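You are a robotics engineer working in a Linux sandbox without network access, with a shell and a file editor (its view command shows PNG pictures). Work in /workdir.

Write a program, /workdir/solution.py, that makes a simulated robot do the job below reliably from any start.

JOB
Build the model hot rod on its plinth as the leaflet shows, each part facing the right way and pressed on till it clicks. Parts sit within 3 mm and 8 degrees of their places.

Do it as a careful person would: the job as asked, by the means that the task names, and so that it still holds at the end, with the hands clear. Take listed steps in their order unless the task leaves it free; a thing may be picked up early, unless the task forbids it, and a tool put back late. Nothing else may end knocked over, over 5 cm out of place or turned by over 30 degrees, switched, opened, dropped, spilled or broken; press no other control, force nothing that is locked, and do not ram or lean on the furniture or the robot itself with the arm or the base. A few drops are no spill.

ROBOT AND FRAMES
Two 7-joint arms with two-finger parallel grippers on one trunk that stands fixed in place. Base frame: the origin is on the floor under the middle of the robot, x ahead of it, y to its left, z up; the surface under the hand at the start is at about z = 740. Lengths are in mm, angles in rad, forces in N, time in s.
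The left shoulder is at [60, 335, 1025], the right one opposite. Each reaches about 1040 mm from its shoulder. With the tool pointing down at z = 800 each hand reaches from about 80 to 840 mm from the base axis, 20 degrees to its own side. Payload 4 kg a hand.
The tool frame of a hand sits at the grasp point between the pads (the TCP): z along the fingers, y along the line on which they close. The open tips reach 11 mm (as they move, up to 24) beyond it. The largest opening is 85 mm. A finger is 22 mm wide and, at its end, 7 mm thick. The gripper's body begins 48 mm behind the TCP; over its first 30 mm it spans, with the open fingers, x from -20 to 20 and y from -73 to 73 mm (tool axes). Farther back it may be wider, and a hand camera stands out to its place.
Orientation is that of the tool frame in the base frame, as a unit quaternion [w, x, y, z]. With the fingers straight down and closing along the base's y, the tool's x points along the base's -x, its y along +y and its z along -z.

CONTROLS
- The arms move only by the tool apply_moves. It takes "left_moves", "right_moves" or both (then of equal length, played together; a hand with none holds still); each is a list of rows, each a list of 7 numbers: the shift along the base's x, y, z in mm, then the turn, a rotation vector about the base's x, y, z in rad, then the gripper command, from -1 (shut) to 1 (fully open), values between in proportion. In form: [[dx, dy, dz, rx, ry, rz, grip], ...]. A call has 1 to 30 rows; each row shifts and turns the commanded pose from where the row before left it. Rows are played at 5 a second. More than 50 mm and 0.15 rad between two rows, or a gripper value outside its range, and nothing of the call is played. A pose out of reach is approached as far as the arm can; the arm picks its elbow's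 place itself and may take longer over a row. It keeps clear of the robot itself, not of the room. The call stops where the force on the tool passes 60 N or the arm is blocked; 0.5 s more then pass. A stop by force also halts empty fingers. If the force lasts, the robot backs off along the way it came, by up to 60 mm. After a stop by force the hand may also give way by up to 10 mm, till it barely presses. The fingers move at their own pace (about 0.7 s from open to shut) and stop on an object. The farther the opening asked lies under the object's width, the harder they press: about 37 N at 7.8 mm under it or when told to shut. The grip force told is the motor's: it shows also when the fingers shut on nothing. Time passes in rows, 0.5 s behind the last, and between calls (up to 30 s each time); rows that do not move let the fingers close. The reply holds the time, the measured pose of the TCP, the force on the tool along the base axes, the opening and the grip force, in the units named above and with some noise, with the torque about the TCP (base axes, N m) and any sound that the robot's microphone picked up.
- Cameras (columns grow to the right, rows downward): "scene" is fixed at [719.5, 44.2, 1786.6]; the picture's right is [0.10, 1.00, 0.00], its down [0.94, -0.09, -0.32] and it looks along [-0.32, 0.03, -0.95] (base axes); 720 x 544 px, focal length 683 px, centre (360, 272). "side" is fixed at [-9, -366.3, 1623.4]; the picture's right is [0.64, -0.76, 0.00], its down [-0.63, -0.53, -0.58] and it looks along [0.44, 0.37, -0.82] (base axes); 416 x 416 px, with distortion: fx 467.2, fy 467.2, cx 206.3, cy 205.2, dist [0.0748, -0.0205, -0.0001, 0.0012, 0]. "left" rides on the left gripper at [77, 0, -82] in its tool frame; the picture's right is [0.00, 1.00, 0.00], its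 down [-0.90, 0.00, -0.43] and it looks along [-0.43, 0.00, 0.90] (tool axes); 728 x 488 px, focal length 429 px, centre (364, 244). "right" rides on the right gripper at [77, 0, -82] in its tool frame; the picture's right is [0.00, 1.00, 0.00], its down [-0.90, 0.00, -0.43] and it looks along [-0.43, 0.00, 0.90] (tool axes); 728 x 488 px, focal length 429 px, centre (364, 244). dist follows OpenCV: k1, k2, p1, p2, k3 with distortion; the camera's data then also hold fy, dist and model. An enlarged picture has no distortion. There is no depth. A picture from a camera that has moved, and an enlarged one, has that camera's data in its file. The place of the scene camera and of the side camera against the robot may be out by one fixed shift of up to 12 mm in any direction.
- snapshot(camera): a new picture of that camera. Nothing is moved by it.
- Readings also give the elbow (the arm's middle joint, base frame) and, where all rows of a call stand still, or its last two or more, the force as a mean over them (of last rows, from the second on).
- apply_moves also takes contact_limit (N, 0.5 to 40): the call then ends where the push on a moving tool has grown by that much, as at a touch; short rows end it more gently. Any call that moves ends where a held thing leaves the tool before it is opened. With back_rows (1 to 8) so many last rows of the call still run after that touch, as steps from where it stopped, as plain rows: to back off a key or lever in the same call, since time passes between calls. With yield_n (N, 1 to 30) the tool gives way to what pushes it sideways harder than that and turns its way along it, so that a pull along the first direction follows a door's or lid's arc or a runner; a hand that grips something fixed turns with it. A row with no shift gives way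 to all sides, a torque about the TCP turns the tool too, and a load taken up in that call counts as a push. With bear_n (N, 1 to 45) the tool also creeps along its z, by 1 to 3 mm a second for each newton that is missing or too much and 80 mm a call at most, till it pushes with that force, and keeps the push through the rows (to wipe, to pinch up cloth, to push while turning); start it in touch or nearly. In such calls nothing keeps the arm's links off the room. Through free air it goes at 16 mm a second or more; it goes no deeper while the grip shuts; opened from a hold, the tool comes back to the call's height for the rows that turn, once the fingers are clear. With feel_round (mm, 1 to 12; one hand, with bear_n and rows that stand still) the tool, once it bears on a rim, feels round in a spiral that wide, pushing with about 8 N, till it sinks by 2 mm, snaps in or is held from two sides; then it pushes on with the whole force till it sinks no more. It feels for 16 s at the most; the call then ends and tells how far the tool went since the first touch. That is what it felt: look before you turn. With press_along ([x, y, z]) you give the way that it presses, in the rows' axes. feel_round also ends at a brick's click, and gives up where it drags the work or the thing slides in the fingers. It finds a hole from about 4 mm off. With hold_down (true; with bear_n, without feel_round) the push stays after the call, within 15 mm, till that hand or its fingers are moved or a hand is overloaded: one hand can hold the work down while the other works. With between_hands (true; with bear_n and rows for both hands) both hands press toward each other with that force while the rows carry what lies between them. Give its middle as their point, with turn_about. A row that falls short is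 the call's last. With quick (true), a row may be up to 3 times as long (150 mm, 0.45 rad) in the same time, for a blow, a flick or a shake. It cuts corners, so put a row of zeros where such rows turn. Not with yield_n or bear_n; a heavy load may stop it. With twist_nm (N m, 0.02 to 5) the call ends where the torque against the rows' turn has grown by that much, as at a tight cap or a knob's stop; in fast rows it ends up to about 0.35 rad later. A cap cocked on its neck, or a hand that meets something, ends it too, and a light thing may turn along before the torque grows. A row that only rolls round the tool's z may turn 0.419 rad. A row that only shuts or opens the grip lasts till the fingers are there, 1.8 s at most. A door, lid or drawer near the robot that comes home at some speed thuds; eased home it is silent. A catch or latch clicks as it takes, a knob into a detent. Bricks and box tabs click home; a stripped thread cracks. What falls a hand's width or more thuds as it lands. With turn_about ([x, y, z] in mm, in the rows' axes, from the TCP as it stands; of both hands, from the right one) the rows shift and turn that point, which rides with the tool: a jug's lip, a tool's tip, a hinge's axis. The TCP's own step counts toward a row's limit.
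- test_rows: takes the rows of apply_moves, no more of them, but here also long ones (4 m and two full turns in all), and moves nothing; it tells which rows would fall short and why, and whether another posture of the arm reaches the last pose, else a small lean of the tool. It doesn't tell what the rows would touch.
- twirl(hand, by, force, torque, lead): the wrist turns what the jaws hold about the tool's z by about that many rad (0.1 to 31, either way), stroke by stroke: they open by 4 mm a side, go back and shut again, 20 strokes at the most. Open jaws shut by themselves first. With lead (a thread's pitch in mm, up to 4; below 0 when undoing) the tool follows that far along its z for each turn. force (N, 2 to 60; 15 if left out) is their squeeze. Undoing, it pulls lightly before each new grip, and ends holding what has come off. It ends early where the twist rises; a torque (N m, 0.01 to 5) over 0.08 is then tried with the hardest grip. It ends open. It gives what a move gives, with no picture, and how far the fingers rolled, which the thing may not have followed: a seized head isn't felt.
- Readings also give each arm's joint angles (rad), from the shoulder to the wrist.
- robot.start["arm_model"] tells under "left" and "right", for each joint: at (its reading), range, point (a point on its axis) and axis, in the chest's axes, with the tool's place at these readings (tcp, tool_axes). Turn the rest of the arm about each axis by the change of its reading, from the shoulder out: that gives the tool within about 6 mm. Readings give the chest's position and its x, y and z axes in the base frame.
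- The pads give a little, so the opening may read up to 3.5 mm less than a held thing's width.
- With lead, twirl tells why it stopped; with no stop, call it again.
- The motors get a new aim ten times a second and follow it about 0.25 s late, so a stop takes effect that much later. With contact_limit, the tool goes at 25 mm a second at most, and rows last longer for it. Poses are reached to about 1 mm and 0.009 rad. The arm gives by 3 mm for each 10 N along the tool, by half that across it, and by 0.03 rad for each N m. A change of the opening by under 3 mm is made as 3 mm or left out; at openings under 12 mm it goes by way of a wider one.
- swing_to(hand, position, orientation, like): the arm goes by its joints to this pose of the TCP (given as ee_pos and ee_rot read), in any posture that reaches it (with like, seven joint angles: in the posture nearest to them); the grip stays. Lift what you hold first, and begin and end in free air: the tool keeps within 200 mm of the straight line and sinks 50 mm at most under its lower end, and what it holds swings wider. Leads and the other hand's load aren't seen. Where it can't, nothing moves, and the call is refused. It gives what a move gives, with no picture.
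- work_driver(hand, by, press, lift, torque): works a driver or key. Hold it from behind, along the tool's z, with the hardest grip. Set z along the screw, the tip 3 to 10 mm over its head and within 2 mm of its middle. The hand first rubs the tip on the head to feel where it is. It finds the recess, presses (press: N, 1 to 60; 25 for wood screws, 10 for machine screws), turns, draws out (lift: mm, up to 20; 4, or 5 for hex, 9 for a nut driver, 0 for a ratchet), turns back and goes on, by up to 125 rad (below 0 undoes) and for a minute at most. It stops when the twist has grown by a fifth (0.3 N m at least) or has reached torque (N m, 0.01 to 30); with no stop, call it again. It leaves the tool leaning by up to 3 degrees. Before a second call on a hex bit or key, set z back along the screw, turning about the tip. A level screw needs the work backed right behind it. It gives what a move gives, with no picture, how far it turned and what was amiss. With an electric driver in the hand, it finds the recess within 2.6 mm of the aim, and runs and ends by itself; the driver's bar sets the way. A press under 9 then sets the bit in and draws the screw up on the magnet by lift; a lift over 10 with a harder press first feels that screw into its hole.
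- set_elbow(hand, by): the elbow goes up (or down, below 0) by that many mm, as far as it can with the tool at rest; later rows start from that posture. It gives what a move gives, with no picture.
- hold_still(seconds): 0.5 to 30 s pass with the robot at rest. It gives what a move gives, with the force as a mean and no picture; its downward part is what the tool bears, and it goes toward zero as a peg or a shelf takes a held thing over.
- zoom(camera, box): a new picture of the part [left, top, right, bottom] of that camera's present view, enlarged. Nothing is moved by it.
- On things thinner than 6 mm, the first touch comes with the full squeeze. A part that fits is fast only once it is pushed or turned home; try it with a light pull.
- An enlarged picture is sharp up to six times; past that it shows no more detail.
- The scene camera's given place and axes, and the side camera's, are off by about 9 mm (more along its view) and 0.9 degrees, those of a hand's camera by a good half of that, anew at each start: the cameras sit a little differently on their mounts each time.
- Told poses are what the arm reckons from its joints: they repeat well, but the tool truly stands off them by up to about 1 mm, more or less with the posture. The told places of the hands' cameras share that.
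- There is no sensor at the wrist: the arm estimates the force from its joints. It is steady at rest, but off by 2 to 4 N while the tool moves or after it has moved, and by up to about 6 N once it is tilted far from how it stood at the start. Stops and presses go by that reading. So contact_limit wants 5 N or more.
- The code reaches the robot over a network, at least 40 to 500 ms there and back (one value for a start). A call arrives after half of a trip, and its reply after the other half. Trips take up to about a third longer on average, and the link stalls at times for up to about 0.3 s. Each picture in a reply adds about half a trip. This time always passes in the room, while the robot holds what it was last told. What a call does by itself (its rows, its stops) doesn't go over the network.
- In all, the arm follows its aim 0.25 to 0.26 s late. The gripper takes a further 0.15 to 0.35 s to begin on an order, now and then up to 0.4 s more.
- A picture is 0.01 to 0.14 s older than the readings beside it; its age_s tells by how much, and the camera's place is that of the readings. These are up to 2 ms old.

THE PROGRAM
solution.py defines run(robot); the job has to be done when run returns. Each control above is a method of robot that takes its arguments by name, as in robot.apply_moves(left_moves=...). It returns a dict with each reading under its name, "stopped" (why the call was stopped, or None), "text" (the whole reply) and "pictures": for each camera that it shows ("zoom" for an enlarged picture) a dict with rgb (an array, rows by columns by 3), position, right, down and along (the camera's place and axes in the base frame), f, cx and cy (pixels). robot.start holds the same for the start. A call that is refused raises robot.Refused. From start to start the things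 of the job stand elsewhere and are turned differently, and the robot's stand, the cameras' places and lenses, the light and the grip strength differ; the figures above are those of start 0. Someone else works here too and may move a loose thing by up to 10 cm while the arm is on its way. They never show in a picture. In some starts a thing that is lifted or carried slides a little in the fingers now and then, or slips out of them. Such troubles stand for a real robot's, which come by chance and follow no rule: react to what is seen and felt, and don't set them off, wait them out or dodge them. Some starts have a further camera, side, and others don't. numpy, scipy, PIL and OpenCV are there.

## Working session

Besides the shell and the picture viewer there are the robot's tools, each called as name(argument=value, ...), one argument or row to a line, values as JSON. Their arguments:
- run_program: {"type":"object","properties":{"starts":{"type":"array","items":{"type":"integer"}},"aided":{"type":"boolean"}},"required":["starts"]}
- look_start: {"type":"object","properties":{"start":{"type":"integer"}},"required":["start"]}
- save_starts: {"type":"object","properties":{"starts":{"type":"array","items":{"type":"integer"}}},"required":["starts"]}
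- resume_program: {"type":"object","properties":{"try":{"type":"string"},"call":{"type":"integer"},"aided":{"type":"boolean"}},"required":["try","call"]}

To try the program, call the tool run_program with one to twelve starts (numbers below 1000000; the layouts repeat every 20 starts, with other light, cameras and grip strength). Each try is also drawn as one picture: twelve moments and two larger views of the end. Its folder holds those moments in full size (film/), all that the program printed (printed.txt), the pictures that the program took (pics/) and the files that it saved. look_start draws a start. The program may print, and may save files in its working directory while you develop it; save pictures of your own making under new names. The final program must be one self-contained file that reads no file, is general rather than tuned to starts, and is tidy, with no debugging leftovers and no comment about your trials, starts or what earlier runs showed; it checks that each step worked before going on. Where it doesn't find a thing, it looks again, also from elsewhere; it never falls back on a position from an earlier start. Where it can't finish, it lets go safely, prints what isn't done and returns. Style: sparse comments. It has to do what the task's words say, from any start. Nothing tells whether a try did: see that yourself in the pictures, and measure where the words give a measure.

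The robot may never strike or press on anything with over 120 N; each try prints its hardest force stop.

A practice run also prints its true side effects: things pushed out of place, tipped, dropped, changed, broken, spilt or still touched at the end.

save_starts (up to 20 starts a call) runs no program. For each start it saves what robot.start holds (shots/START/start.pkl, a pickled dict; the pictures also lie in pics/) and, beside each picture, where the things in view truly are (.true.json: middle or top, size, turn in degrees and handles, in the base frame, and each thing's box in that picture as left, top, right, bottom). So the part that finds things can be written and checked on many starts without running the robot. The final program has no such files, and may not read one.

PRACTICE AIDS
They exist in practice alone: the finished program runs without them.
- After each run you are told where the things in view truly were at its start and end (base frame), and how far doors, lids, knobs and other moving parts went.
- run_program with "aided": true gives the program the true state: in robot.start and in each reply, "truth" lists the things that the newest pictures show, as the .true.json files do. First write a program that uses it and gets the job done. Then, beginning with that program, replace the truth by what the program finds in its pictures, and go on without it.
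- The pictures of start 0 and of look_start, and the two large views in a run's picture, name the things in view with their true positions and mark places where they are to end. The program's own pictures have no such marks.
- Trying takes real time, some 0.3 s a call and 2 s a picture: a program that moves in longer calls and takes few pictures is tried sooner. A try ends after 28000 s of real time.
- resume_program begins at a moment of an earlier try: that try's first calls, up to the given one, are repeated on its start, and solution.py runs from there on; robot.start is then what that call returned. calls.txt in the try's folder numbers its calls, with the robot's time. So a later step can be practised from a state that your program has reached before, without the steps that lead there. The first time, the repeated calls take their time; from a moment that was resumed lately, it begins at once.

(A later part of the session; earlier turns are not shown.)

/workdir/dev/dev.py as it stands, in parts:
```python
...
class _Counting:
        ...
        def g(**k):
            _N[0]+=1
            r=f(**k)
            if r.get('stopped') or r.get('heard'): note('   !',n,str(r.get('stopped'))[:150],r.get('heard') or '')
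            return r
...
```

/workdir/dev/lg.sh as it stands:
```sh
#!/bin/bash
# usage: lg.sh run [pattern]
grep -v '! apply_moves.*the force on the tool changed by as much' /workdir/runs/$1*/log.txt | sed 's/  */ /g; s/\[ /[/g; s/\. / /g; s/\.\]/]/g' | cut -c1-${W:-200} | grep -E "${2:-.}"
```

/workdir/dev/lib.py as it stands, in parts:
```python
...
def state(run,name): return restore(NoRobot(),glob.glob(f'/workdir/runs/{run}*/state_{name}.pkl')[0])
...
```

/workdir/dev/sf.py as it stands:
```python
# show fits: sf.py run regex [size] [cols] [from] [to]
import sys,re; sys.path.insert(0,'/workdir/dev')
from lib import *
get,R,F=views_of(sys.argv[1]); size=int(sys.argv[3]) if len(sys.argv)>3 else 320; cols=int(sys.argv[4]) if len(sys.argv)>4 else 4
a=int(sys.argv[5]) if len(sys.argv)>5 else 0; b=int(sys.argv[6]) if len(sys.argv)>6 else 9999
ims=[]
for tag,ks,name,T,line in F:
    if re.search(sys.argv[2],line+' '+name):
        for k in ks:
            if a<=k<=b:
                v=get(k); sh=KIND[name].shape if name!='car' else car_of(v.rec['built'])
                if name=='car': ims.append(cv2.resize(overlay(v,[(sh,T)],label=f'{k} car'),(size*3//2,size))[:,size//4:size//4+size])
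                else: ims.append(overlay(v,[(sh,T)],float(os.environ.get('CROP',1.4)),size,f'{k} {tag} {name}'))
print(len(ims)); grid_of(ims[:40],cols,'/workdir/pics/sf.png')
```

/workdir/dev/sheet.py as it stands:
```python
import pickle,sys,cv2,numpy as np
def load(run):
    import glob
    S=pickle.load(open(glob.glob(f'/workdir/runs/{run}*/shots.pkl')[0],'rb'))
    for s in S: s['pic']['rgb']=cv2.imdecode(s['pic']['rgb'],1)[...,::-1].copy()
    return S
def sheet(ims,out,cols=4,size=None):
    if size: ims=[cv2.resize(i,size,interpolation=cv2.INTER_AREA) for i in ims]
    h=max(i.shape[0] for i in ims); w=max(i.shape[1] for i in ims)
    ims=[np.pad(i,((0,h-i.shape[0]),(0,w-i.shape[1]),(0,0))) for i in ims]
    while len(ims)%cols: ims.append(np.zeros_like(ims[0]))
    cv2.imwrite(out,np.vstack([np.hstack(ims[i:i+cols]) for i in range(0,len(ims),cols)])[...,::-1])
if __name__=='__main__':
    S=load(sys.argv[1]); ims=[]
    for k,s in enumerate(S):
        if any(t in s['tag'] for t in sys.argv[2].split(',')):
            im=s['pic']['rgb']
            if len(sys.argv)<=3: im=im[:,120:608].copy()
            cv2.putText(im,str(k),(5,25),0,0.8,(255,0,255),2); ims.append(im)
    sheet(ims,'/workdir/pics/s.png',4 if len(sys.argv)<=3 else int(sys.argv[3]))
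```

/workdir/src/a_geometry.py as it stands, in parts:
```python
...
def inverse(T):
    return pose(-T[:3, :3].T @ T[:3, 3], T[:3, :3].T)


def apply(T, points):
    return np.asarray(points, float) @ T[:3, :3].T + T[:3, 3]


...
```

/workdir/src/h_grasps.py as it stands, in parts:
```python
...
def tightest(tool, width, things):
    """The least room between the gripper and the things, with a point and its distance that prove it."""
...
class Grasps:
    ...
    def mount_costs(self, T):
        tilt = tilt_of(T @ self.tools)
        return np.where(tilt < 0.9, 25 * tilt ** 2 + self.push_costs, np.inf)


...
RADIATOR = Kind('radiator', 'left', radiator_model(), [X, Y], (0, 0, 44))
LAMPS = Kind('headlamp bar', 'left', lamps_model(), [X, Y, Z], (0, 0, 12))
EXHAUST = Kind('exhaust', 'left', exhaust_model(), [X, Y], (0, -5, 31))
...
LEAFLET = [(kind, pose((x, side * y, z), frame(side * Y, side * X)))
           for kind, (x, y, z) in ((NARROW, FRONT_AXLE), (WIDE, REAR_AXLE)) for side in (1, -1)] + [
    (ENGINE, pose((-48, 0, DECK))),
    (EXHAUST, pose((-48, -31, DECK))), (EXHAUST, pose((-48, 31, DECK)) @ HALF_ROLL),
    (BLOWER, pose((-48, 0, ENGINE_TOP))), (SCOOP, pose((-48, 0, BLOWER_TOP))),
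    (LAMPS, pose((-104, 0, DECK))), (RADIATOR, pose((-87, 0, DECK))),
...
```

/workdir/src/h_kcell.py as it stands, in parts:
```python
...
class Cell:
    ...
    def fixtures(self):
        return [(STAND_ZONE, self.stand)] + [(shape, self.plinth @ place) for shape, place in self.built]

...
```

View /workdir/runs/025_start1/film.png

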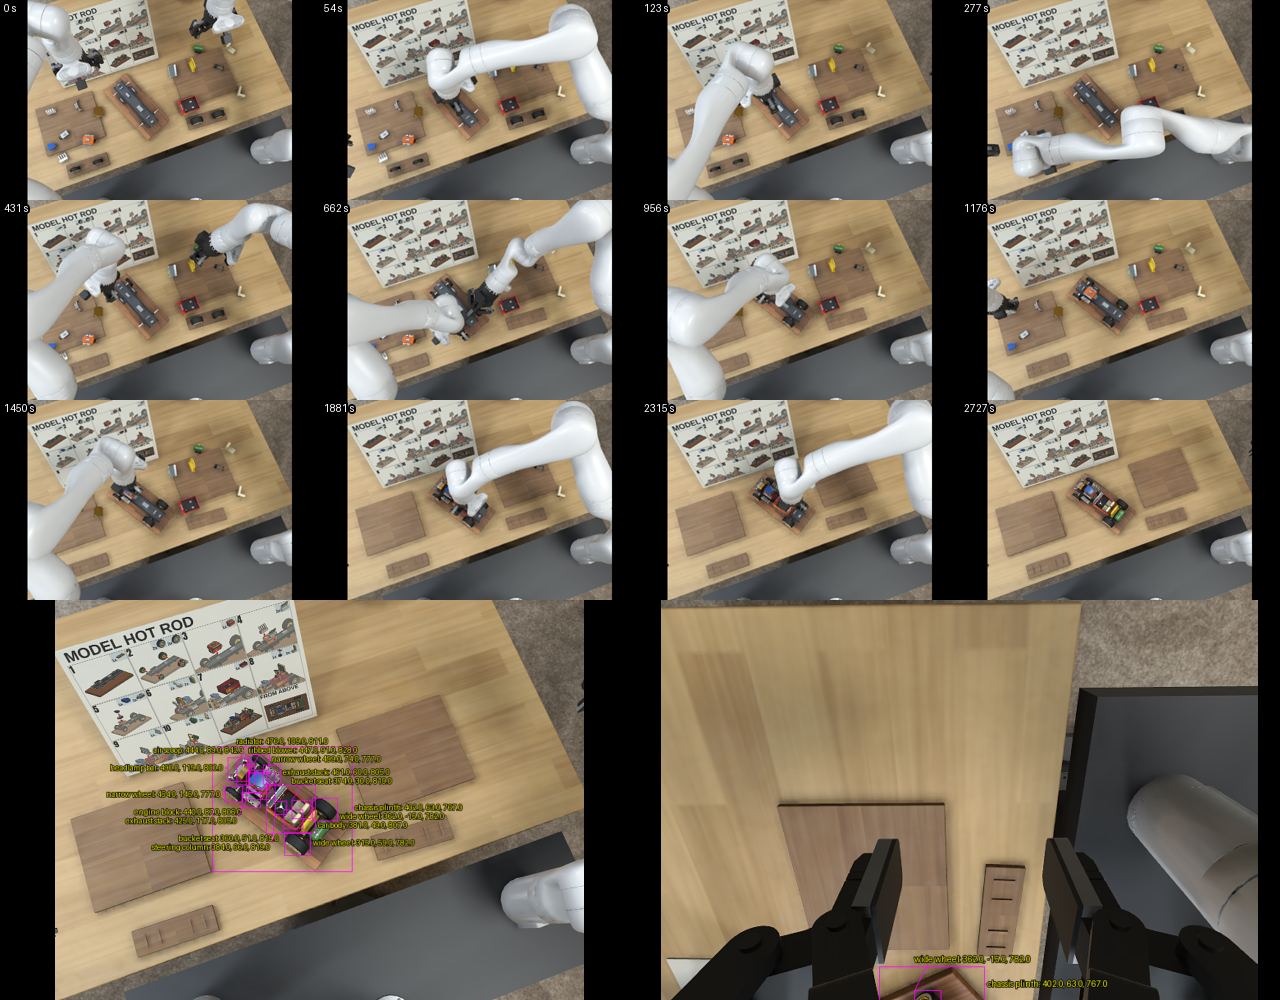

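```bash
cd /workdir; W=150 dev/lg.sh 025_start2 | sed -n '/^513 /,$p' | sed -n '4,22p'; echo; W=150 dev/lg.sh 025_start4 'TROUBLE|MOUNTED|MISSED|on peg|noway|pop' | cut -d' ' -f1,5- | sed 's/MOUNTED/M/; s/True True/ok/' | tr '\n' ';'; echo;  W=130 dev/lg.sh 025_start4 | sed -n '/checkpoint m9/,$p' | grep -E 'plan|grip|TROU|found|heard|thud|MISS' | cut -d' ' -f1,4- | sed 's/headlamp bar//' | head -90
```

```text
542 t1104 r610 v70 found wide wheel [555.9 116.4 782.5][61 -76 68]
542 t1104 r610 v70 plan wide wheel right 5.31 up [1 0 0] tilt 7.29 w 49.70 room 12.00 None
549 t1119 r616 v72 examine wide wheel 1.04 (1.08 0.10) (494 494 445 34 28 23 21 4 -7 -9 -23)
549 t1119 r616 v72 plan wide wheel right 5.13 up [1 0 0] tilt 7.34 w 49.70 room 12.00 None
554 t1130 r620 v72 grip 49.70 49.70 38.10 [2.4 0.6 3.4]
559 t1137 r625 v73 hold (0.43 0.67 0.59) 0.67 [-0.48 1.13 -0.41] [-0.01 -0.13 0.19]
560 t1137 r627 v74 car 0.17 (0.17 0.15 0.11) [-1.45 0.5 0.15] [0.04 -0.04 0.39]
578 t1171 r660 v77 TROUBLE the car is not to be seen
584 t1187 r670 v78 hold (0.64 0.75 0.67) 0.75 [-1.05 -0.2 -0.88] [-0.06 1.47 -0.07]
585 t1192 r673 v78 TROUBLE the right hand did not get through: stopped in row 3 (right hand): the force on the tool changed by as much as was asked; t
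591 t1199 r681 v79 hold (0.52 0.75 0.67) 0.75 [-0.75 -0.45 -0.62] [0.06 -2.44 0.13]
592 t1204 r684 v79 TROUBLE the right hand did not get through: stopped in row 3 (right hand): the force on the tool changed by as much as was asked; t
598 t1211 r691 v80 hold (0.77 0.76 0.68) 0.77 [-0.12 0.15 -0.1 ] [-0.02 -0.01 -0.09]
599 t1216 r694 v80 TROUBLE the right hand did not get through: stopped in row 3 (right hand): the force on the tool changed by as much as was asked; t
605 t1223 r700 v81 hold (0.77 0.75 0.68) 0.77 [0.04 -0.1 0.03] [0.01 0.2 -0.07]
606 t1228 r703 v81 TROUBLE the right hand did not get through: stopped in row 3 (right hand): the force on the tool changed by as much as was asked; t
612 t1236 r709 v82 hold (0.77 0.76 0.68) 0.77 [0.13 0.05 0.11] [0 -0.04 -0.05]
613 t1241 r712 v82 TROUBLE the right hand did not get through: stopped in row 3 (right hand): the force on the tool changed by as much as was asked; t
619 t1249 r717 v83 hold (0.77 0.75 0.67) 0.77 [-0.33 0.02 -0.28] [0.02 -0.38 -0.02]

179 M narrow wheel ok [414.9 21.3];227 ! apply_moves None pop;330 M narrow wheel True False [406.4 18.5];384 M wide wheel ok [406.3 19.1];437 M wide wheel ok [405.9 19.3];469 MISSED engine block;479 MISSED engine block;502 M engine block ok [406.8 19.5];558 MISSED exhaust;568 MISSED exhaust;590 M exhaust ok [406.3 18.7];633 M exhaust ok [406.8 18.7];652 TROUBLE swing refused: it found no way there; nothing moved;683 TROUBLE swing refused: it found no way there; nothing moved;713 TROUBLE swing refused: it found no way there; nothing moved;743 TROUBLE swing refused: it found no way there; nothing moved;773 TROUBLE swing refused: it found no way there; nothing moved;804 TROUBLE swing refused: it found no way there; nothing moved;834 TROUBLE swing refused: it found no way there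; nothing moved;863 TROUBLE swing refused: it found no way there; nothing moved;893 TROUBLE swing refused: it found no way there; nothing moved;923 TROUBLE swing refused: it found no way there; nothing moved;969 MISSED blower;979 MISSED blower;989 MISSED blower;1012 M blower ok [406.6 18.8];1056 M air scoop ok [406.5 18.3];1323 on peg? [-11.1 -1.6 -8.4] 1.86;1327 TROUBLE the fingers have no room to put the headlamp bar on;1370 TROUBLE the headlamp bar has slipped out;
1056 v148 plan  left 26.70 up [0.99 0.02 0.12] tilt 1.64 w 57.73 room 2.69 [0.26 0 0.97]
1065 v150 plan  left 34.97 up [1 0 -0] tilt 0.01 w 11.50 room 9.26 [1 0 0]
1072 v152 plan  left 34.78 up [1 -0 0] tilt 0.04 w 11.50 room 9.77 [1 0 0]
1077 v152 grip 11.90 11.50 33.00 [-0.5 2 0.2]
1088 v153 plan  left 27.27 up [1 0 0] tilt 60.00 w 21.40 room 12.00 [0.26 0 0.97]
1097 v155 plan  left 26.89 up [1 0 -0] tilt 60.02 w 21.40 room 12.00 [0.26 0 0.97]
1102 v155 grip 22.00 21.40 32.80 [0.2 -0.7 -2.3]
1114 v156 plan  left 7.70 up [0 0 1] tilt 0.00 w 57.73 room 12.00 None
1121 v158 plan  left 47.35 up [1 0 0] tilt 0.07 w 11.50 room 12.00 [1 0 0]
1128 v160 plan  left 47.26 up [1 0 0] tilt 0.08 w 11.50 room 12.00 [1 0 0]
1133 v160 grip 11.90 11.50 32.90 [0.4 0.3 0.9]
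1144 v161 plan  left 33.18 up [1 0 0] tilt 60.00 w 21.40 room 12.00 [0.26 0 0.97]
1152 v163 plan  left 33.03 up [1 -0 0] tilt 60.00 w 21.40 room 12.00 [0.26 0 0.97]
1157 v163 grip 22.00 21.40 32.80 [0.9 -1 1.2]
1169 v164 plan  left 7.70 up [0 0 1] tilt 0.00 w 57.73 room 12.00 None
1176 v166 plan  left 59.36 up [1 -0 0] tilt 0.05 w 11.50 room 12.00 [1 0 0]
1183 v168 plan  left 59.25 up [1 0 0] tilt 0.04 w 11.50 room 12.00 [1 0 0]
1188 v168 grip 11.90 11.50 33.20 [-1.8 -2.5 -0.5]
1199 v169 plan  left 39.18 up [1 0 0] tilt 60.00 w 21.40 room 12.00 [0.26 0 0.97]
1207 v171 plan  left 39.04 up [1 -0 -0] tilt 60.01 w 21.40 room 12.00 [0.26 0 0.97]
1212 v171 grip 22.00 21.40 32.60 [-0.7 -0.3 0.7]
1224 v172 plan  left 7.70 up [0 0 1] tilt 0.00 w 57.73 room 12.00 None
1232 v174 plan  left 71.38 up [1 -0 0] tilt 0.02 w 11.50 room 12.00 [1 0 0]
1240 v176 plan  left 71.28 up [1 0 0] tilt 0.10 w 11.50 room 12.00 [1 0 0]
1245 v176 grip 11.90 11.50 33.00 [-0.6 1.6 -1.1]
1256 v177 plan  left 45.18 up [1 0 0] tilt 60.00 w 21.40 room 12.00 [0.26 0 0.97]
1264 v179 plan  left 45.04 up [1 0 -0] tilt 60.01 w 21.40 room 12.00 [0.26 0 0.97]
1269 v179 grip 22.00 21.40 32.30 [0.4 -0.7 1.8]
1281 v180 plan  left 7.70 up [0 0 1] tilt 0.00 w 57.73 room 12.00 None
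1289 v182 plan  left 7.42 up [-0 -0 1] tilt 0.02 w 57.73 room 12.00 None
1294 v182 grip 58.00 57.73 32.30 [-0.9 1.6 -2.1]
1327 v190 TROUBLE the fingers have no room to put the  on
1339 v191 plan  left 16.01 up [-1 0 0] tilt 67.50 w 57.73 room 12.00 None
1346 v193 plan  left 51.61 up [1 -0 0] tilt 59.94 w 21.40 room 12.00 [0.26 0 0.97]
1358 v195 plan  left 51.25 up [1 0 -0] tilt 60.00 w 21.40 room 12.00 [0.26 0 0.97]
1363 v195 grip 22.00 21.40 32.40 [1.7 1.4 -1 ]
1370 v195 TROUBLE the  has slipped out
```

```bash
cd /workdir; W=170 dev/lg.sh 025_start4 | sed -n '/^1097 /,/^1122 /p;/^1289 /,/^1372 /p' | cut -d' ' -f1,4-; W=200 dev/lg.sh 025_start4 | sed -n '/^633 /,/^690 /p' | cut -d' ' -f1,4-; CROP=1.8 python3 dev/sf.py 025_start4 headlamp 256 6 149 196
```

```text
1097 v155 examine headlamp bar 0.66 (0.43 0.01) (182 182 167 166 128 109 108 87)
1097 v155 plan headlamp bar left 26.89 up [1 0 -0] tilt 60.02 w 21.40 room 12.00 [0.26 0 0.97]
1102 v155 grip 22.00 21.40 32.80 [0.2 -0.7 -2.3]
1108 v156 hold (0.42 0.61 0.53) 0.61 [0.6 -0.01 0.53] [0.03 -1.89 -0.02]
1111 v156 fed 2.36 [0.12 0.09 2.36] [0.6 1.5 4.9]
1114 v156 plan headlamp bar left 7.70 up [0 0 1] tilt 0.00 w 57.73 room 12.00 None
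1121 v158 examine headlamp bar 0.63 (18.70 1.57) (189 178 178 178 126 114 114 -11 -11 -15)
1121 v158 plan headlamp bar left 47.35 up [1 0 0] tilt 0.07 w 11.50 room 12.00 [1 0 0]
1128 v160 examine headlamp bar 0.66 (0.55 0.00) (182 170 170 168 168 125 117 86 71)
1128 v160 plan headlamp bar left 47.26 up [1 0 0] tilt 0.08 w 11.50 room 12.00 [1 0 0]
1133 v160 grip 11.90 11.50 32.90 [0.4 0.3 0.9]
1138 v161 hold (0.41 0.57 0.49) 0.57 [0.26 0.46 0.17] [0.11 -0.15 0.73]
1141 v161 fed 2.47 [0.26 -0.15 2.47] [-2 0.5 3 ]
1144 v161 plan headlamp bar left 33.18 up [1 0 0] tilt 60.00 w 21.40 room 12.00 [0.26 0 0.97]
1152 v163 examine headlamp bar 0.64 (0.85 0.01) (177 177 177 166 166 166 107 76 74)
1152 v163 plan headlamp bar left 33.03 up [1 -0 0] tilt 60.00 w 21.40 room 12.00 [0.26 0 0.97]
1157 v163 grip 22.00 21.40 32.80 [0.9 -1 1.2]
1163 v164 hold (0.63 0.62 0.53) 0.63 [-0.02 -0.01 -0.02] [-0.01 -0 0.01]
1166 v164 fed 2.94 [-0.46 -0.02 2.94] [-0.1 3.6 3.6]
1169 v164 plan headlamp bar left 7.70 up [0 0 1] tilt 0.00 w 57.73 room 12.00 None
1176 v166 examine headlamp bar 0.59 (18.87 1.57) (179 167 166 166 166 124 114 -3 -8 -15)
1176 v166 plan headlamp bar left 59.36 up [1 -0 0] tilt 0.05 w 11.50 room 12.00 [1 0 0]
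1183 v168 examine headlamp bar 0.64 (0.63 0.00) (176 175 173 172 172 123 123 119 85 75)
1183 v168 plan headlamp bar left 59.25 up [1 0 0] tilt 0.04 w 11.50 room 12.00 [1 0 0]
1188 v168 grip 11.90 11.50 33.20 [-1.8 -2.5 -0.5]
1193 v169 hold (0.51 0.58 0.51) 0.58 [0.09 0.36 0.05] [0.1 -0.25 0.53]
1196 v169 fed 2.42 [0.67 -0.33 2.42] [-0.2 1.7 2.4]
1199 v169 plan headlamp bar left 39.18 up [1 0 0] tilt 60.00 w 21.40 room 12.00 [0.26 0 0.97]
1207 v171 examine headlamp bar 0.65 (1.50 0.00) (180 180 180 162 162 106 106 94 89)
1207 v171 plan headlamp bar left 39.04 up [1 -0 -0] tilt 60.01 w 21.40 room 12.00 [0.26 0 0.97]
1212 v171 grip 22.00 21.40 32.60 [-0.7 -0.3 0.7]
1218 v172 hold (0.50 0.54 0.45) 0.54 [0.3 -0.01 0.26] [0.1 -1.42 -0.13]
1221 v172 fed 2.49 [0.52 -0.42 2.49] [-1 0.9 2.5]
1224 v172 plan headlamp bar left 7.70 up [0 0 1] tilt 0.00 w 57.73 room 12.00 None
1232 v174 examine headlamp bar 0.64 (18.93 1.57) (174 174 162 160 101 100 95 -9 -18 -18)
1232 v174 plan headlamp bar left 71.38 up [1 -0 0] tilt 0.02 w 11.50 room 12.00 [1 0 0]
1240 v176 examine headlamp bar 0.67 (0.45 0.00) (185 185 185 170 135 130 92 83 81 81)
1240 v176 plan headlamp bar left 71.28 up [1 0 0] tilt 0.10 w 11.50 room 12.00 [1 0 0]
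1245 v176 grip 11.90 11.50 33.00 [-0.6 1.6 -1.1]
1250 v177 hold (0.43 0.56 0.50) 0.56 [-0.06 0.45 -0.06] [0.14 -0.05 0.58]
1253 v177 fed 2.26 [0.31 -0.14 2.26] [-1.6 1.2 6.1]
1256 v177 plan headlamp bar left 45.18 up [1 0 0] tilt 60.00 w 21.40 room 12.00 [0.26 0 0.97]
1264 v179 examine headlamp bar 0.64 (1.04 0.01) (178 178 178 178 177 160 127 110 91 89 78)
1264 v179 plan headlamp bar left 45.04 up [1 0 -0] tilt 60.01 w 21.40 room 12.00 [0.26 0 0.97]
1269 v179 grip 22.00 21.40 32.30 [0.4 -0.7 1.8]
1275 v180 hold (0.69 0.69 0.61) 0.69 [0.17 -0.07 0.15] [0.06 -2.19 -0.06]
1278 v180 fed 2.22 [0.29 -0.78 2.22] [-1.9 2.7 3.8]
1281 v180 plan headlamp bar left 7.70 up [0 0 1] tilt 0.00 w 57.73 room 12.00 None
1289 v182 examine headlamp bar 0.63 (2.07 0.04) (162 161 148 45 44 44 40 40 19)
1289 v182 examine headlamp bar 0.63 (2.07 0.04) (162 161 148 45 44 44 40 40 19)
1289 v182 plan headlamp bar left 7.42 up [-0 -0 1] tilt 0.02 w 57.73 room 12.00 None
1289 v182 plan headlamp bar left 7.42 up [-0 -0 1] tilt 0.02 w 57.73 room 12.00 None
1294 v182 grip 58.00 57.73 32.30 [-0.9 1.6 -2.1]
1294 v182 grip 58.00 57.73 32.30 [-0.9 1.6 -2.1]
1300 v183 hold (0.35 0.36 0.28) 0.36 [-0.21 -0.07 -0.17] [0.01 2.39 -0.05]
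1300 v183 hold (0.35 0.36 0.28) 0.36 [-0.21 -0.07 -0.17] [0.01 2.39 -0.05]
1301 v184 car 0.46 (0.46 0.44 0.41) [0.85 -0.46 -0.54] [0.19 0.16 -0.01]
1301 v184 car 0.46 (0.46 0.44 0.41) [0.85 -0.46 -0.54] [0.19 0.16 -0.01]
1305 v185 hold (0.31 0.41 0.34) 0.43 [1.8 -0.8 -3.1] [0.56 -2.27 -0.83]
1305 v185 hold (0.31 0.41 0.34) 0.43 [1.8 -0.8 -3.1] [0.56 -2.27 -0.83]
1306 v186 car 0.48 (0.48 0.45 0.42) [-0.32 0.32 0.33] [-0.12 -0.03 -0.03]
1306 v186 car 0.48 (0.48 0.45 0.42) [-0.32 0.32 0.33] [-0.12 -0.03 -0.03]
1308 v186 off [0 0] [-0.03 0.05 1.66] [0.8 1.2 3.1] tilt 0.54
1308 v186 off [0 0] [-0.03 0.05 1.66] [0.8 1.2 3.1] tilt 0.54
1315 v186 fed 0.96 [3.4 -10.2 1 ] [1 -2.5 6.8]
1315 v186 fed 0.96 [3.4 -10.2 1 ] [1 -2.5 6.8]
1319 v186 press [4.3 3.1 3.9 -1.1] [1.2 -3.2 2 ] 57.60
1319 v186 press [4.3 3.1 3.9 -1.1] [1.2 -3.2 2 ] 57.60
1322 v187 hold (0.24 0.33 0.17) 0.33 [-4.7 -0 -3.9] [0.11 0.35 -0.08]
1322 v187 hold (0.24 0.33 0.17) 0.33 [-4.7 -0 -3.9] [0.11 0.35 -0.08]
1323 v188 car 0.46 (0.36 0.46 0.43) [5.9 -0 -0.1] [0 0.05 -0.05]
1323 v188 car 0.46 (0.36 0.46 0.43) [5.9 -0 -0.1] [0 0.05 -0.05]
1323 v188 on peg? [-11.1 -1.6 -8.4] 1.86
1323 v188 on peg? [-11.1 -1.6 -8.4] 1.86
1326 v189 hold (0.28 0.28 0.19) 0.31 [-5.8 -0.1 0.3] [0.6 42.6 -0.4]
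1326 v189 hold (0.28 0.28 0.19) 0.31 [-5.8 -0.1 0.3] [0.6 42.6 -0.4]
1327 v190 car 0.42 (0.42 0.40 0.37) [1.13 -0.17 0.14] [0.02 -0.06 -0.09]
1327 v190 car 0.42 (0.42 0.40 0.37) [1.13 -0.17 0.14] [0.02 -0.06 -0.09]
1327 v190 TROUBLE the fingers have no room to put the headlamp bar on
1327 v190 TROUBLE the fingers have no room to put the headlamp bar on
1334 v191 hold (0.35 0.33 0.25) 0.35 [-0.04 -0 -0.04] [-0.01 0.04 0 ]
1334 v191 hold (0.35 0.33 0.25) 0.35 [-0.04 -0 -0.04] [-0.01 0.04 0 ]
1336 v191 fed -1.03 [-0.1 0.35 -1.03] [0.3 0.2 -2.7]
1336 v191 fed -1.03 [-0.1 0.35 -1.03] [0.3 0.2 -2.7]
1339 v191 plan headlamp bar left 16.01 up [-1 0 0] tilt 67.50 w 57.73 room 12.00 None
1339 v191 plan headlamp bar left 16.01 up [-1 0 0] tilt 67.50 w 57.73 room 12.00 None
1346 v193 examine headlamp bar 0.63 (16.05 3.14) (190 190 184 184 184 77 77 65 63 38)
1346 v193 examine headlamp bar 0.63 (16.05 3.14) (190 190 184 184 184 77 77 65 63 38)
1346 v193 plan headlamp bar left 51.61 up [1 -0 0] tilt 59.94 w 21.40 room 12.00 [0.26 0 0.97]
1346 v193 plan headlamp bar left 51.61 up [1 -0 0] tilt 59.94 w 21.40 room 12.00 [0.26 0 0.97]
1358 v195 examine headlamp bar 0.54 (1.59 0.00) (147 147 147 136 98 98 98 90 77 77 76 63)
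1358 v195 examine headlamp bar 0.54 (1.59 0.00) (147 147 147 136 98 98 98 90 77 77 76 63)
1358 v195 plan headlamp bar left 51.25 up [1 0 -0] tilt 60.00 w 21.40 room 12.00 [0.26 0 0.97]
1358 v195 plan headlamp bar left 51.25 up [1 0 -0] tilt 60.00 w 21.40 room 12.00 [0.26 0 0.97]
1363 v195 grip 22.00 21.40 32.40 [1.7 1.4 -1 ]
1363 v195 grip 22.00 21.40 32.40 [1.7 1.4 -1 ]
1366 v195 ! swing_to stopped (left hand): the held thing left the tool; the commanded pose is now the measured one thud
1366 v195 ! swing_to stopped (left hand): the held thing left the tool; the commanded pose is now the measured one thud
1370 v195 TROUBLE the headlamp bar has slipped out
1370 v195 TROUBLE the headlamp bar has slipped out
633 v95 sits exhaust True 0.84 [0.1 -0.3 -0.1][0 0 0]
633 v95 MOUNTED exhaust True True [406.8 18.7]
633 v95 == checkpoint m7
633 v95 plan blower left 6.19 up [0.05 0.16 0.99] tilt 9.71 w 19.80 room 12.00 None
641 v97 examine blower 0.76 (1.15 0.17) (280 253 238 236 189 187 176 45)
641 v97 plan blower left 5.61 up [0 -0 1] tilt 0.02 w 19.80 room 12.00 None
646 v97 grip 20.20 19.80 33.20 [1.2 -0.1 2.1]
652 v97 TROUBLE swing refused: it found no way there; nothing moved
660 v98 hold (0.57 0.57 0.54) 0.57 [0.11 0.02 0.08] [-0.14 1.21 0.08]
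663 v98 fed 5.59 [0 -0.8 5.6] [0.3 2.4 5.5]
666 v98 plan blower left 5.81 up [0 0 1] tilt 0.00 w 19.80 room 12.00 None
673 v100 examine blower 0.73 (1.84 0.01) (290 290 288 256 253 234 234 229 170 170)
673 v100 plan blower left 5.85 up [-0 -0 1] tilt 0.09 w 19.80 room 12.00 None
678 v100 grip 20.20 19.80 33.00 [1.4 0.5 -1.5]
683 v100 TROUBLE swing refused: it found no way there; nothing moved
690 v101 hold (0.44 0.64 0.56) 0.64 [-0.1 -0.78 -0.08] [-0.5 -0.57 0.19]
42
```

View /workdir/pics/sf.png

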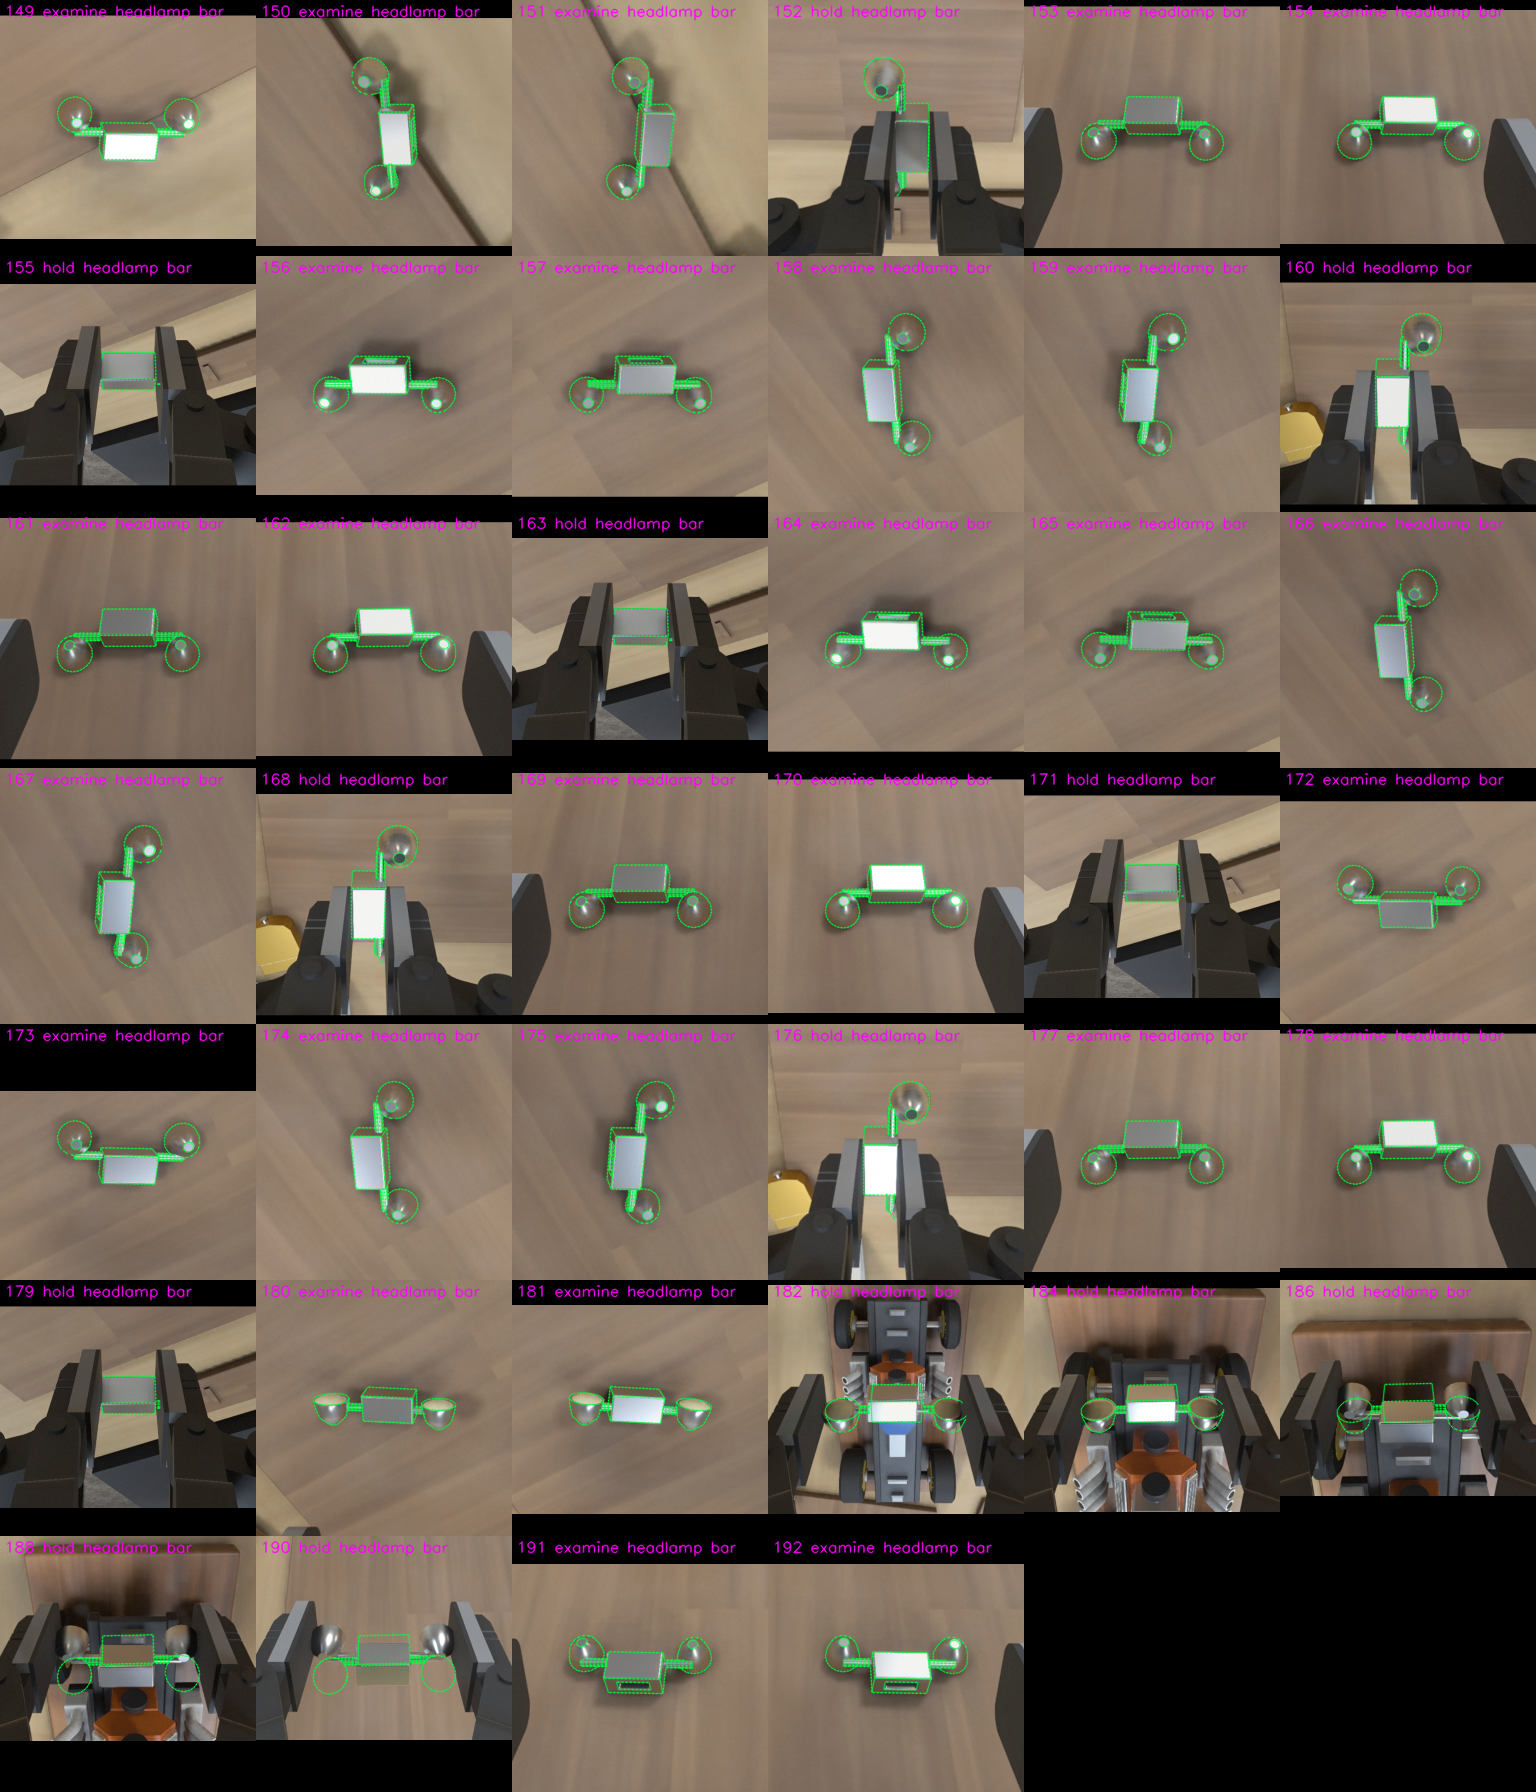

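```bash
cd /workdir; cat > dev/t1.py <<'EOF'
import sys; sys.path.insert(0,'/workdir/dev')
from lib import *
c=state('025_start4','m9'); k,place=LEAFLET[9]; g=k.grasps; M=c.plinth@place
mc=g.mount_costs(M); things=c.fixtures()
for w,idx in g.by_width:
    idx=[i for i in idx if np.isfinite(mc[i])]; idx.sort(key=lambda i:mc[i]+g.costs[i]); print('width',w,len(idx))
    for i in idx[:60:6]:
        r=tightest(M@g.tools[i],g.widths[i],things); print('   ',g.tools[i][:3,3].round(1),g.tools[i][:3,2].round(2),'cost %.1f %.1f'%(g.costs[i],mc[i]),'room %.1f'%r[0],apply(inverse(c.plinth),r[1]).round(0))
print([(f[0].round(2),round(f[1],2)) for f in k.faces],k.shape.centre)
EOF
python3 dev/t1.py; sed -n '/^def resting_faces/,/^def /p' src/*.py | head -40
```

```text
width 11.0 6920
    [-0.   0.  19.1] [ 0. -0. -1.] cost 1.6 0.0 room -6.0 [-72.  -1.  93.]
    [-0.   0.  20.9] [ 0. -0. -1.] cost 1.8 0.0 room -6.1 [-64.  -5. 104.]
    [-0.   0.  22.8] [ 0. -0. -1.] cost 2.0 0.0 room -5.9 [-64.  -5. 106.]
    [-0.  -2.7 18.2] [ 0.    0.13 -0.99] cost 1.6 0.4 room -6.2 [-64.  -9. 101.]
    [-0.  -4.8 20.9] [ 0. -0. -1.] cost 1.9 0.1 room -6.2 [-60. -13. 111.]
    [-0.   2.7 18.2] [ 0.   -0.13 -0.99] cost 1.6 0.5 room -6.2 [-64.   9. 101.]
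    [-0.  -2.4 22.8] [ 0. -0. -1.] cost 2.1 0.1 room -5.9 [-64. -11. 106.]
    [-0. -3. 20.] [ 0.    0.13 -0.99] cost 1.7 0.4 room -6.2 [-64.  -7. 103.]
    [-0.   0.6 20.3] [ 0.   -0.13 -0.99] cost 1.8 0.5 room -6.2 [-64.   7. 103.]
    [-0.  -5.4 19.7] [ 0.    0.13 -0.99] cost 1.8 0.5 room -6.2 [-64.  -7. 103.]
width 13.0 0
width 14.0 0
width 21.0 320
    [20.4 -0.  13.4] [-0.38  0.   -0.92] cost 7.3 4.6 room -8.0 [-54. -12. 111.]
    [19.3 -0.  10.9] [-0.38  0.   -0.92] cost 7.3 4.6 room -9.8 [-57. -12. 111.]
    [22.4 -0.  18.4] [-0.38  0.   -0.92] cost 7.3 4.6 room -5.4 [-84. -17.  49.]
    [19.4 -0.  12.5] [-0.5   0.   -0.87] cost 4.9 7.3 room -11.8 [-51.  11. 111.]
    [19.4 -0.  12.5] [-0.5   0.   -0.87] cost 4.9 7.3 room -11.8 [-51.  11. 111.]
    [20.7 -0.  14.8] [-0.5   0.   -0.87] cost 4.9 7.3 room -9.3 [-49.  11. 110.]
    [-22.1  -0.   16.4] [ 0.38  0.   -0.92] cost 8.0 4.7 room -3.0 [-112.   18.   48.]
    [-21.6  -0.   15.2] [ 0.38  0.   -0.92] cost 8.0 4.7 room -4.0 [-112.   18.   48.]
    [-22.6  -0.   17.7] [ 0.38  0.   -0.92] cost 8.0 4.7 room -1.8 [-111.   16.   49.]
    [23.6 -0.  16.3] [-0.5   0.   -0.87] cost 6.3 7.5 room -6.9 [-46.  10. 109.]
width 57.0 440
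    [ 5.3 -0.  31.1] [ 0.  0. -1.] cost 4.9 0.5 room 2.4 [-88.  42.  58.]
    [ 5.3 -0.  23. ] [ 0.  0. -1.] cost 4.9 0.5 room -4.5 [-89.  40.  52.]
    [ 5.3 -0.  14.9] [ 0.  0. -1.] cost 4.9 0.5 room -5.7 [-93.  42.  51.]
    [ 5.3 -0.  25.7] [ 0.  0. -1.] cost 4.9 0.5 room -2.9 [-88.  40.  55.]
    [ 5.3 -0.  17.6] [ 0.  0. -1.] cost 4.9 0.5 room -4.5 [-99.  40.  48.]
    [ 0.8 -0.  32.8] [ 0.26  0.   -0.97] cost 4.8 2.2 room 6.6 [-94.  38.  64.]
    [ 1.9 -0.  28.9] [ 0.26  0.   -0.97] cost 4.8 2.2 room 2.6 [-92.  42.  58.]
    [ 4.3 -0.  19.8] [ 0.26  0.   -0.97] cost 4.8 2.2 room -4.5 [-85.  40.  52.]
    [ 1.2 -0.  31.5] [ 0.26  0.   -0.97] cost 4.8 2.2 room 5.3 [-92.  45.  58.]
    [ 3.6 -0.  22.4] [ 0.26  0.   -0.97] cost 4.8 2.2 room -3.8 [-90. -41.  54.]
width 58.0 4618
    [-3.5 -0.  22.9] [ 0.  0. -1.] cost 3.2 0.5 room -3.1 [-97.  41.  52.]
    [-3.5 -0.  14.9] [ 0.  0. -1.] cost 3.2 0.5 room -5.0 [-97.  41.  46.]
    [-3.5 -0.  17.6] [ 0.  0. -1.] cost 3.2 0.5 room -5.0 [-98.  41.  48.]
    [-1.8 -0.  24.3] [ 0.  0. -1.] cost 3.3 0.5 room -2.8 [-95.  41.  54.]
    [-1.8 -0.  16.2] [ 0.  0. -1.] cost 3.3 0.5 room -5.0 [-95.  41.  47.]
    [-1.8 -0.  20.3] [ 0.  0. -1.] cost 3.3 0.5 room -5.0 [-95.  41.  50.]
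    [-5.3 -0.  24.3] [ 0.  0. -1.] cost 3.3 0.5 room -1.1 [-98.  41.  54.]
    [-5.3 -0.  16.2] [ 0.  0. -1.] cost 3.3 0.5 room -5.0 [-98.  41.  47.]
    [-5.3 -0.  20.3] [ 0.  0. -1.] cost 3.3 0.5 room -4.3 [-98.  41.  50.]
    [-1.8 -0.  25.6] [ 0.  0. -1.] cost 3.4 0.5 room -1.5 [-95.  41.  55.]
[(array([-1., -0., -0.]), np.float64(0.25)), (array([1., 0., 0.]), np.float64(0.29)), (array([0., 0., 1.]), np.float64(0.49))] [ 0.   0.  11.3]
def resting_faces(shape):
    """The part's upward direction in each stable way of lying, and the angle at which it would topple."""
    inner = np.random.default_rng(0).uniform(shape.low, shape.high, (20000, 3))
    weight = inner[shape.distance(inner) < 0].mean(0)
    hull, found = ConvexHull(shape.corners), []
    sides = np.diff(shape.corners[hull.simplices], axis=1)
    for plane in hull.equations[np.argsort(-np.linalg.norm(np.cross(sides[:, 0], sides[:, 1]), axis=1))]:
        if all(plane[:3] @ up > -0.985 for up, _ in found):
            local = (shape.corners - weight) @ frame(plane[:3], across(plane[:3]))
            height = local[:, 2].max()
            margin = -ConvexHull(local[local[:, 2] > height - 0.15, :2], qhull_options='QJ').equations[:, 2].max()
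            if margin > 0.3:
                found.append((-plane[:3], np.arctan2(margin, height)))
    return found


def resting(shape, R):
```

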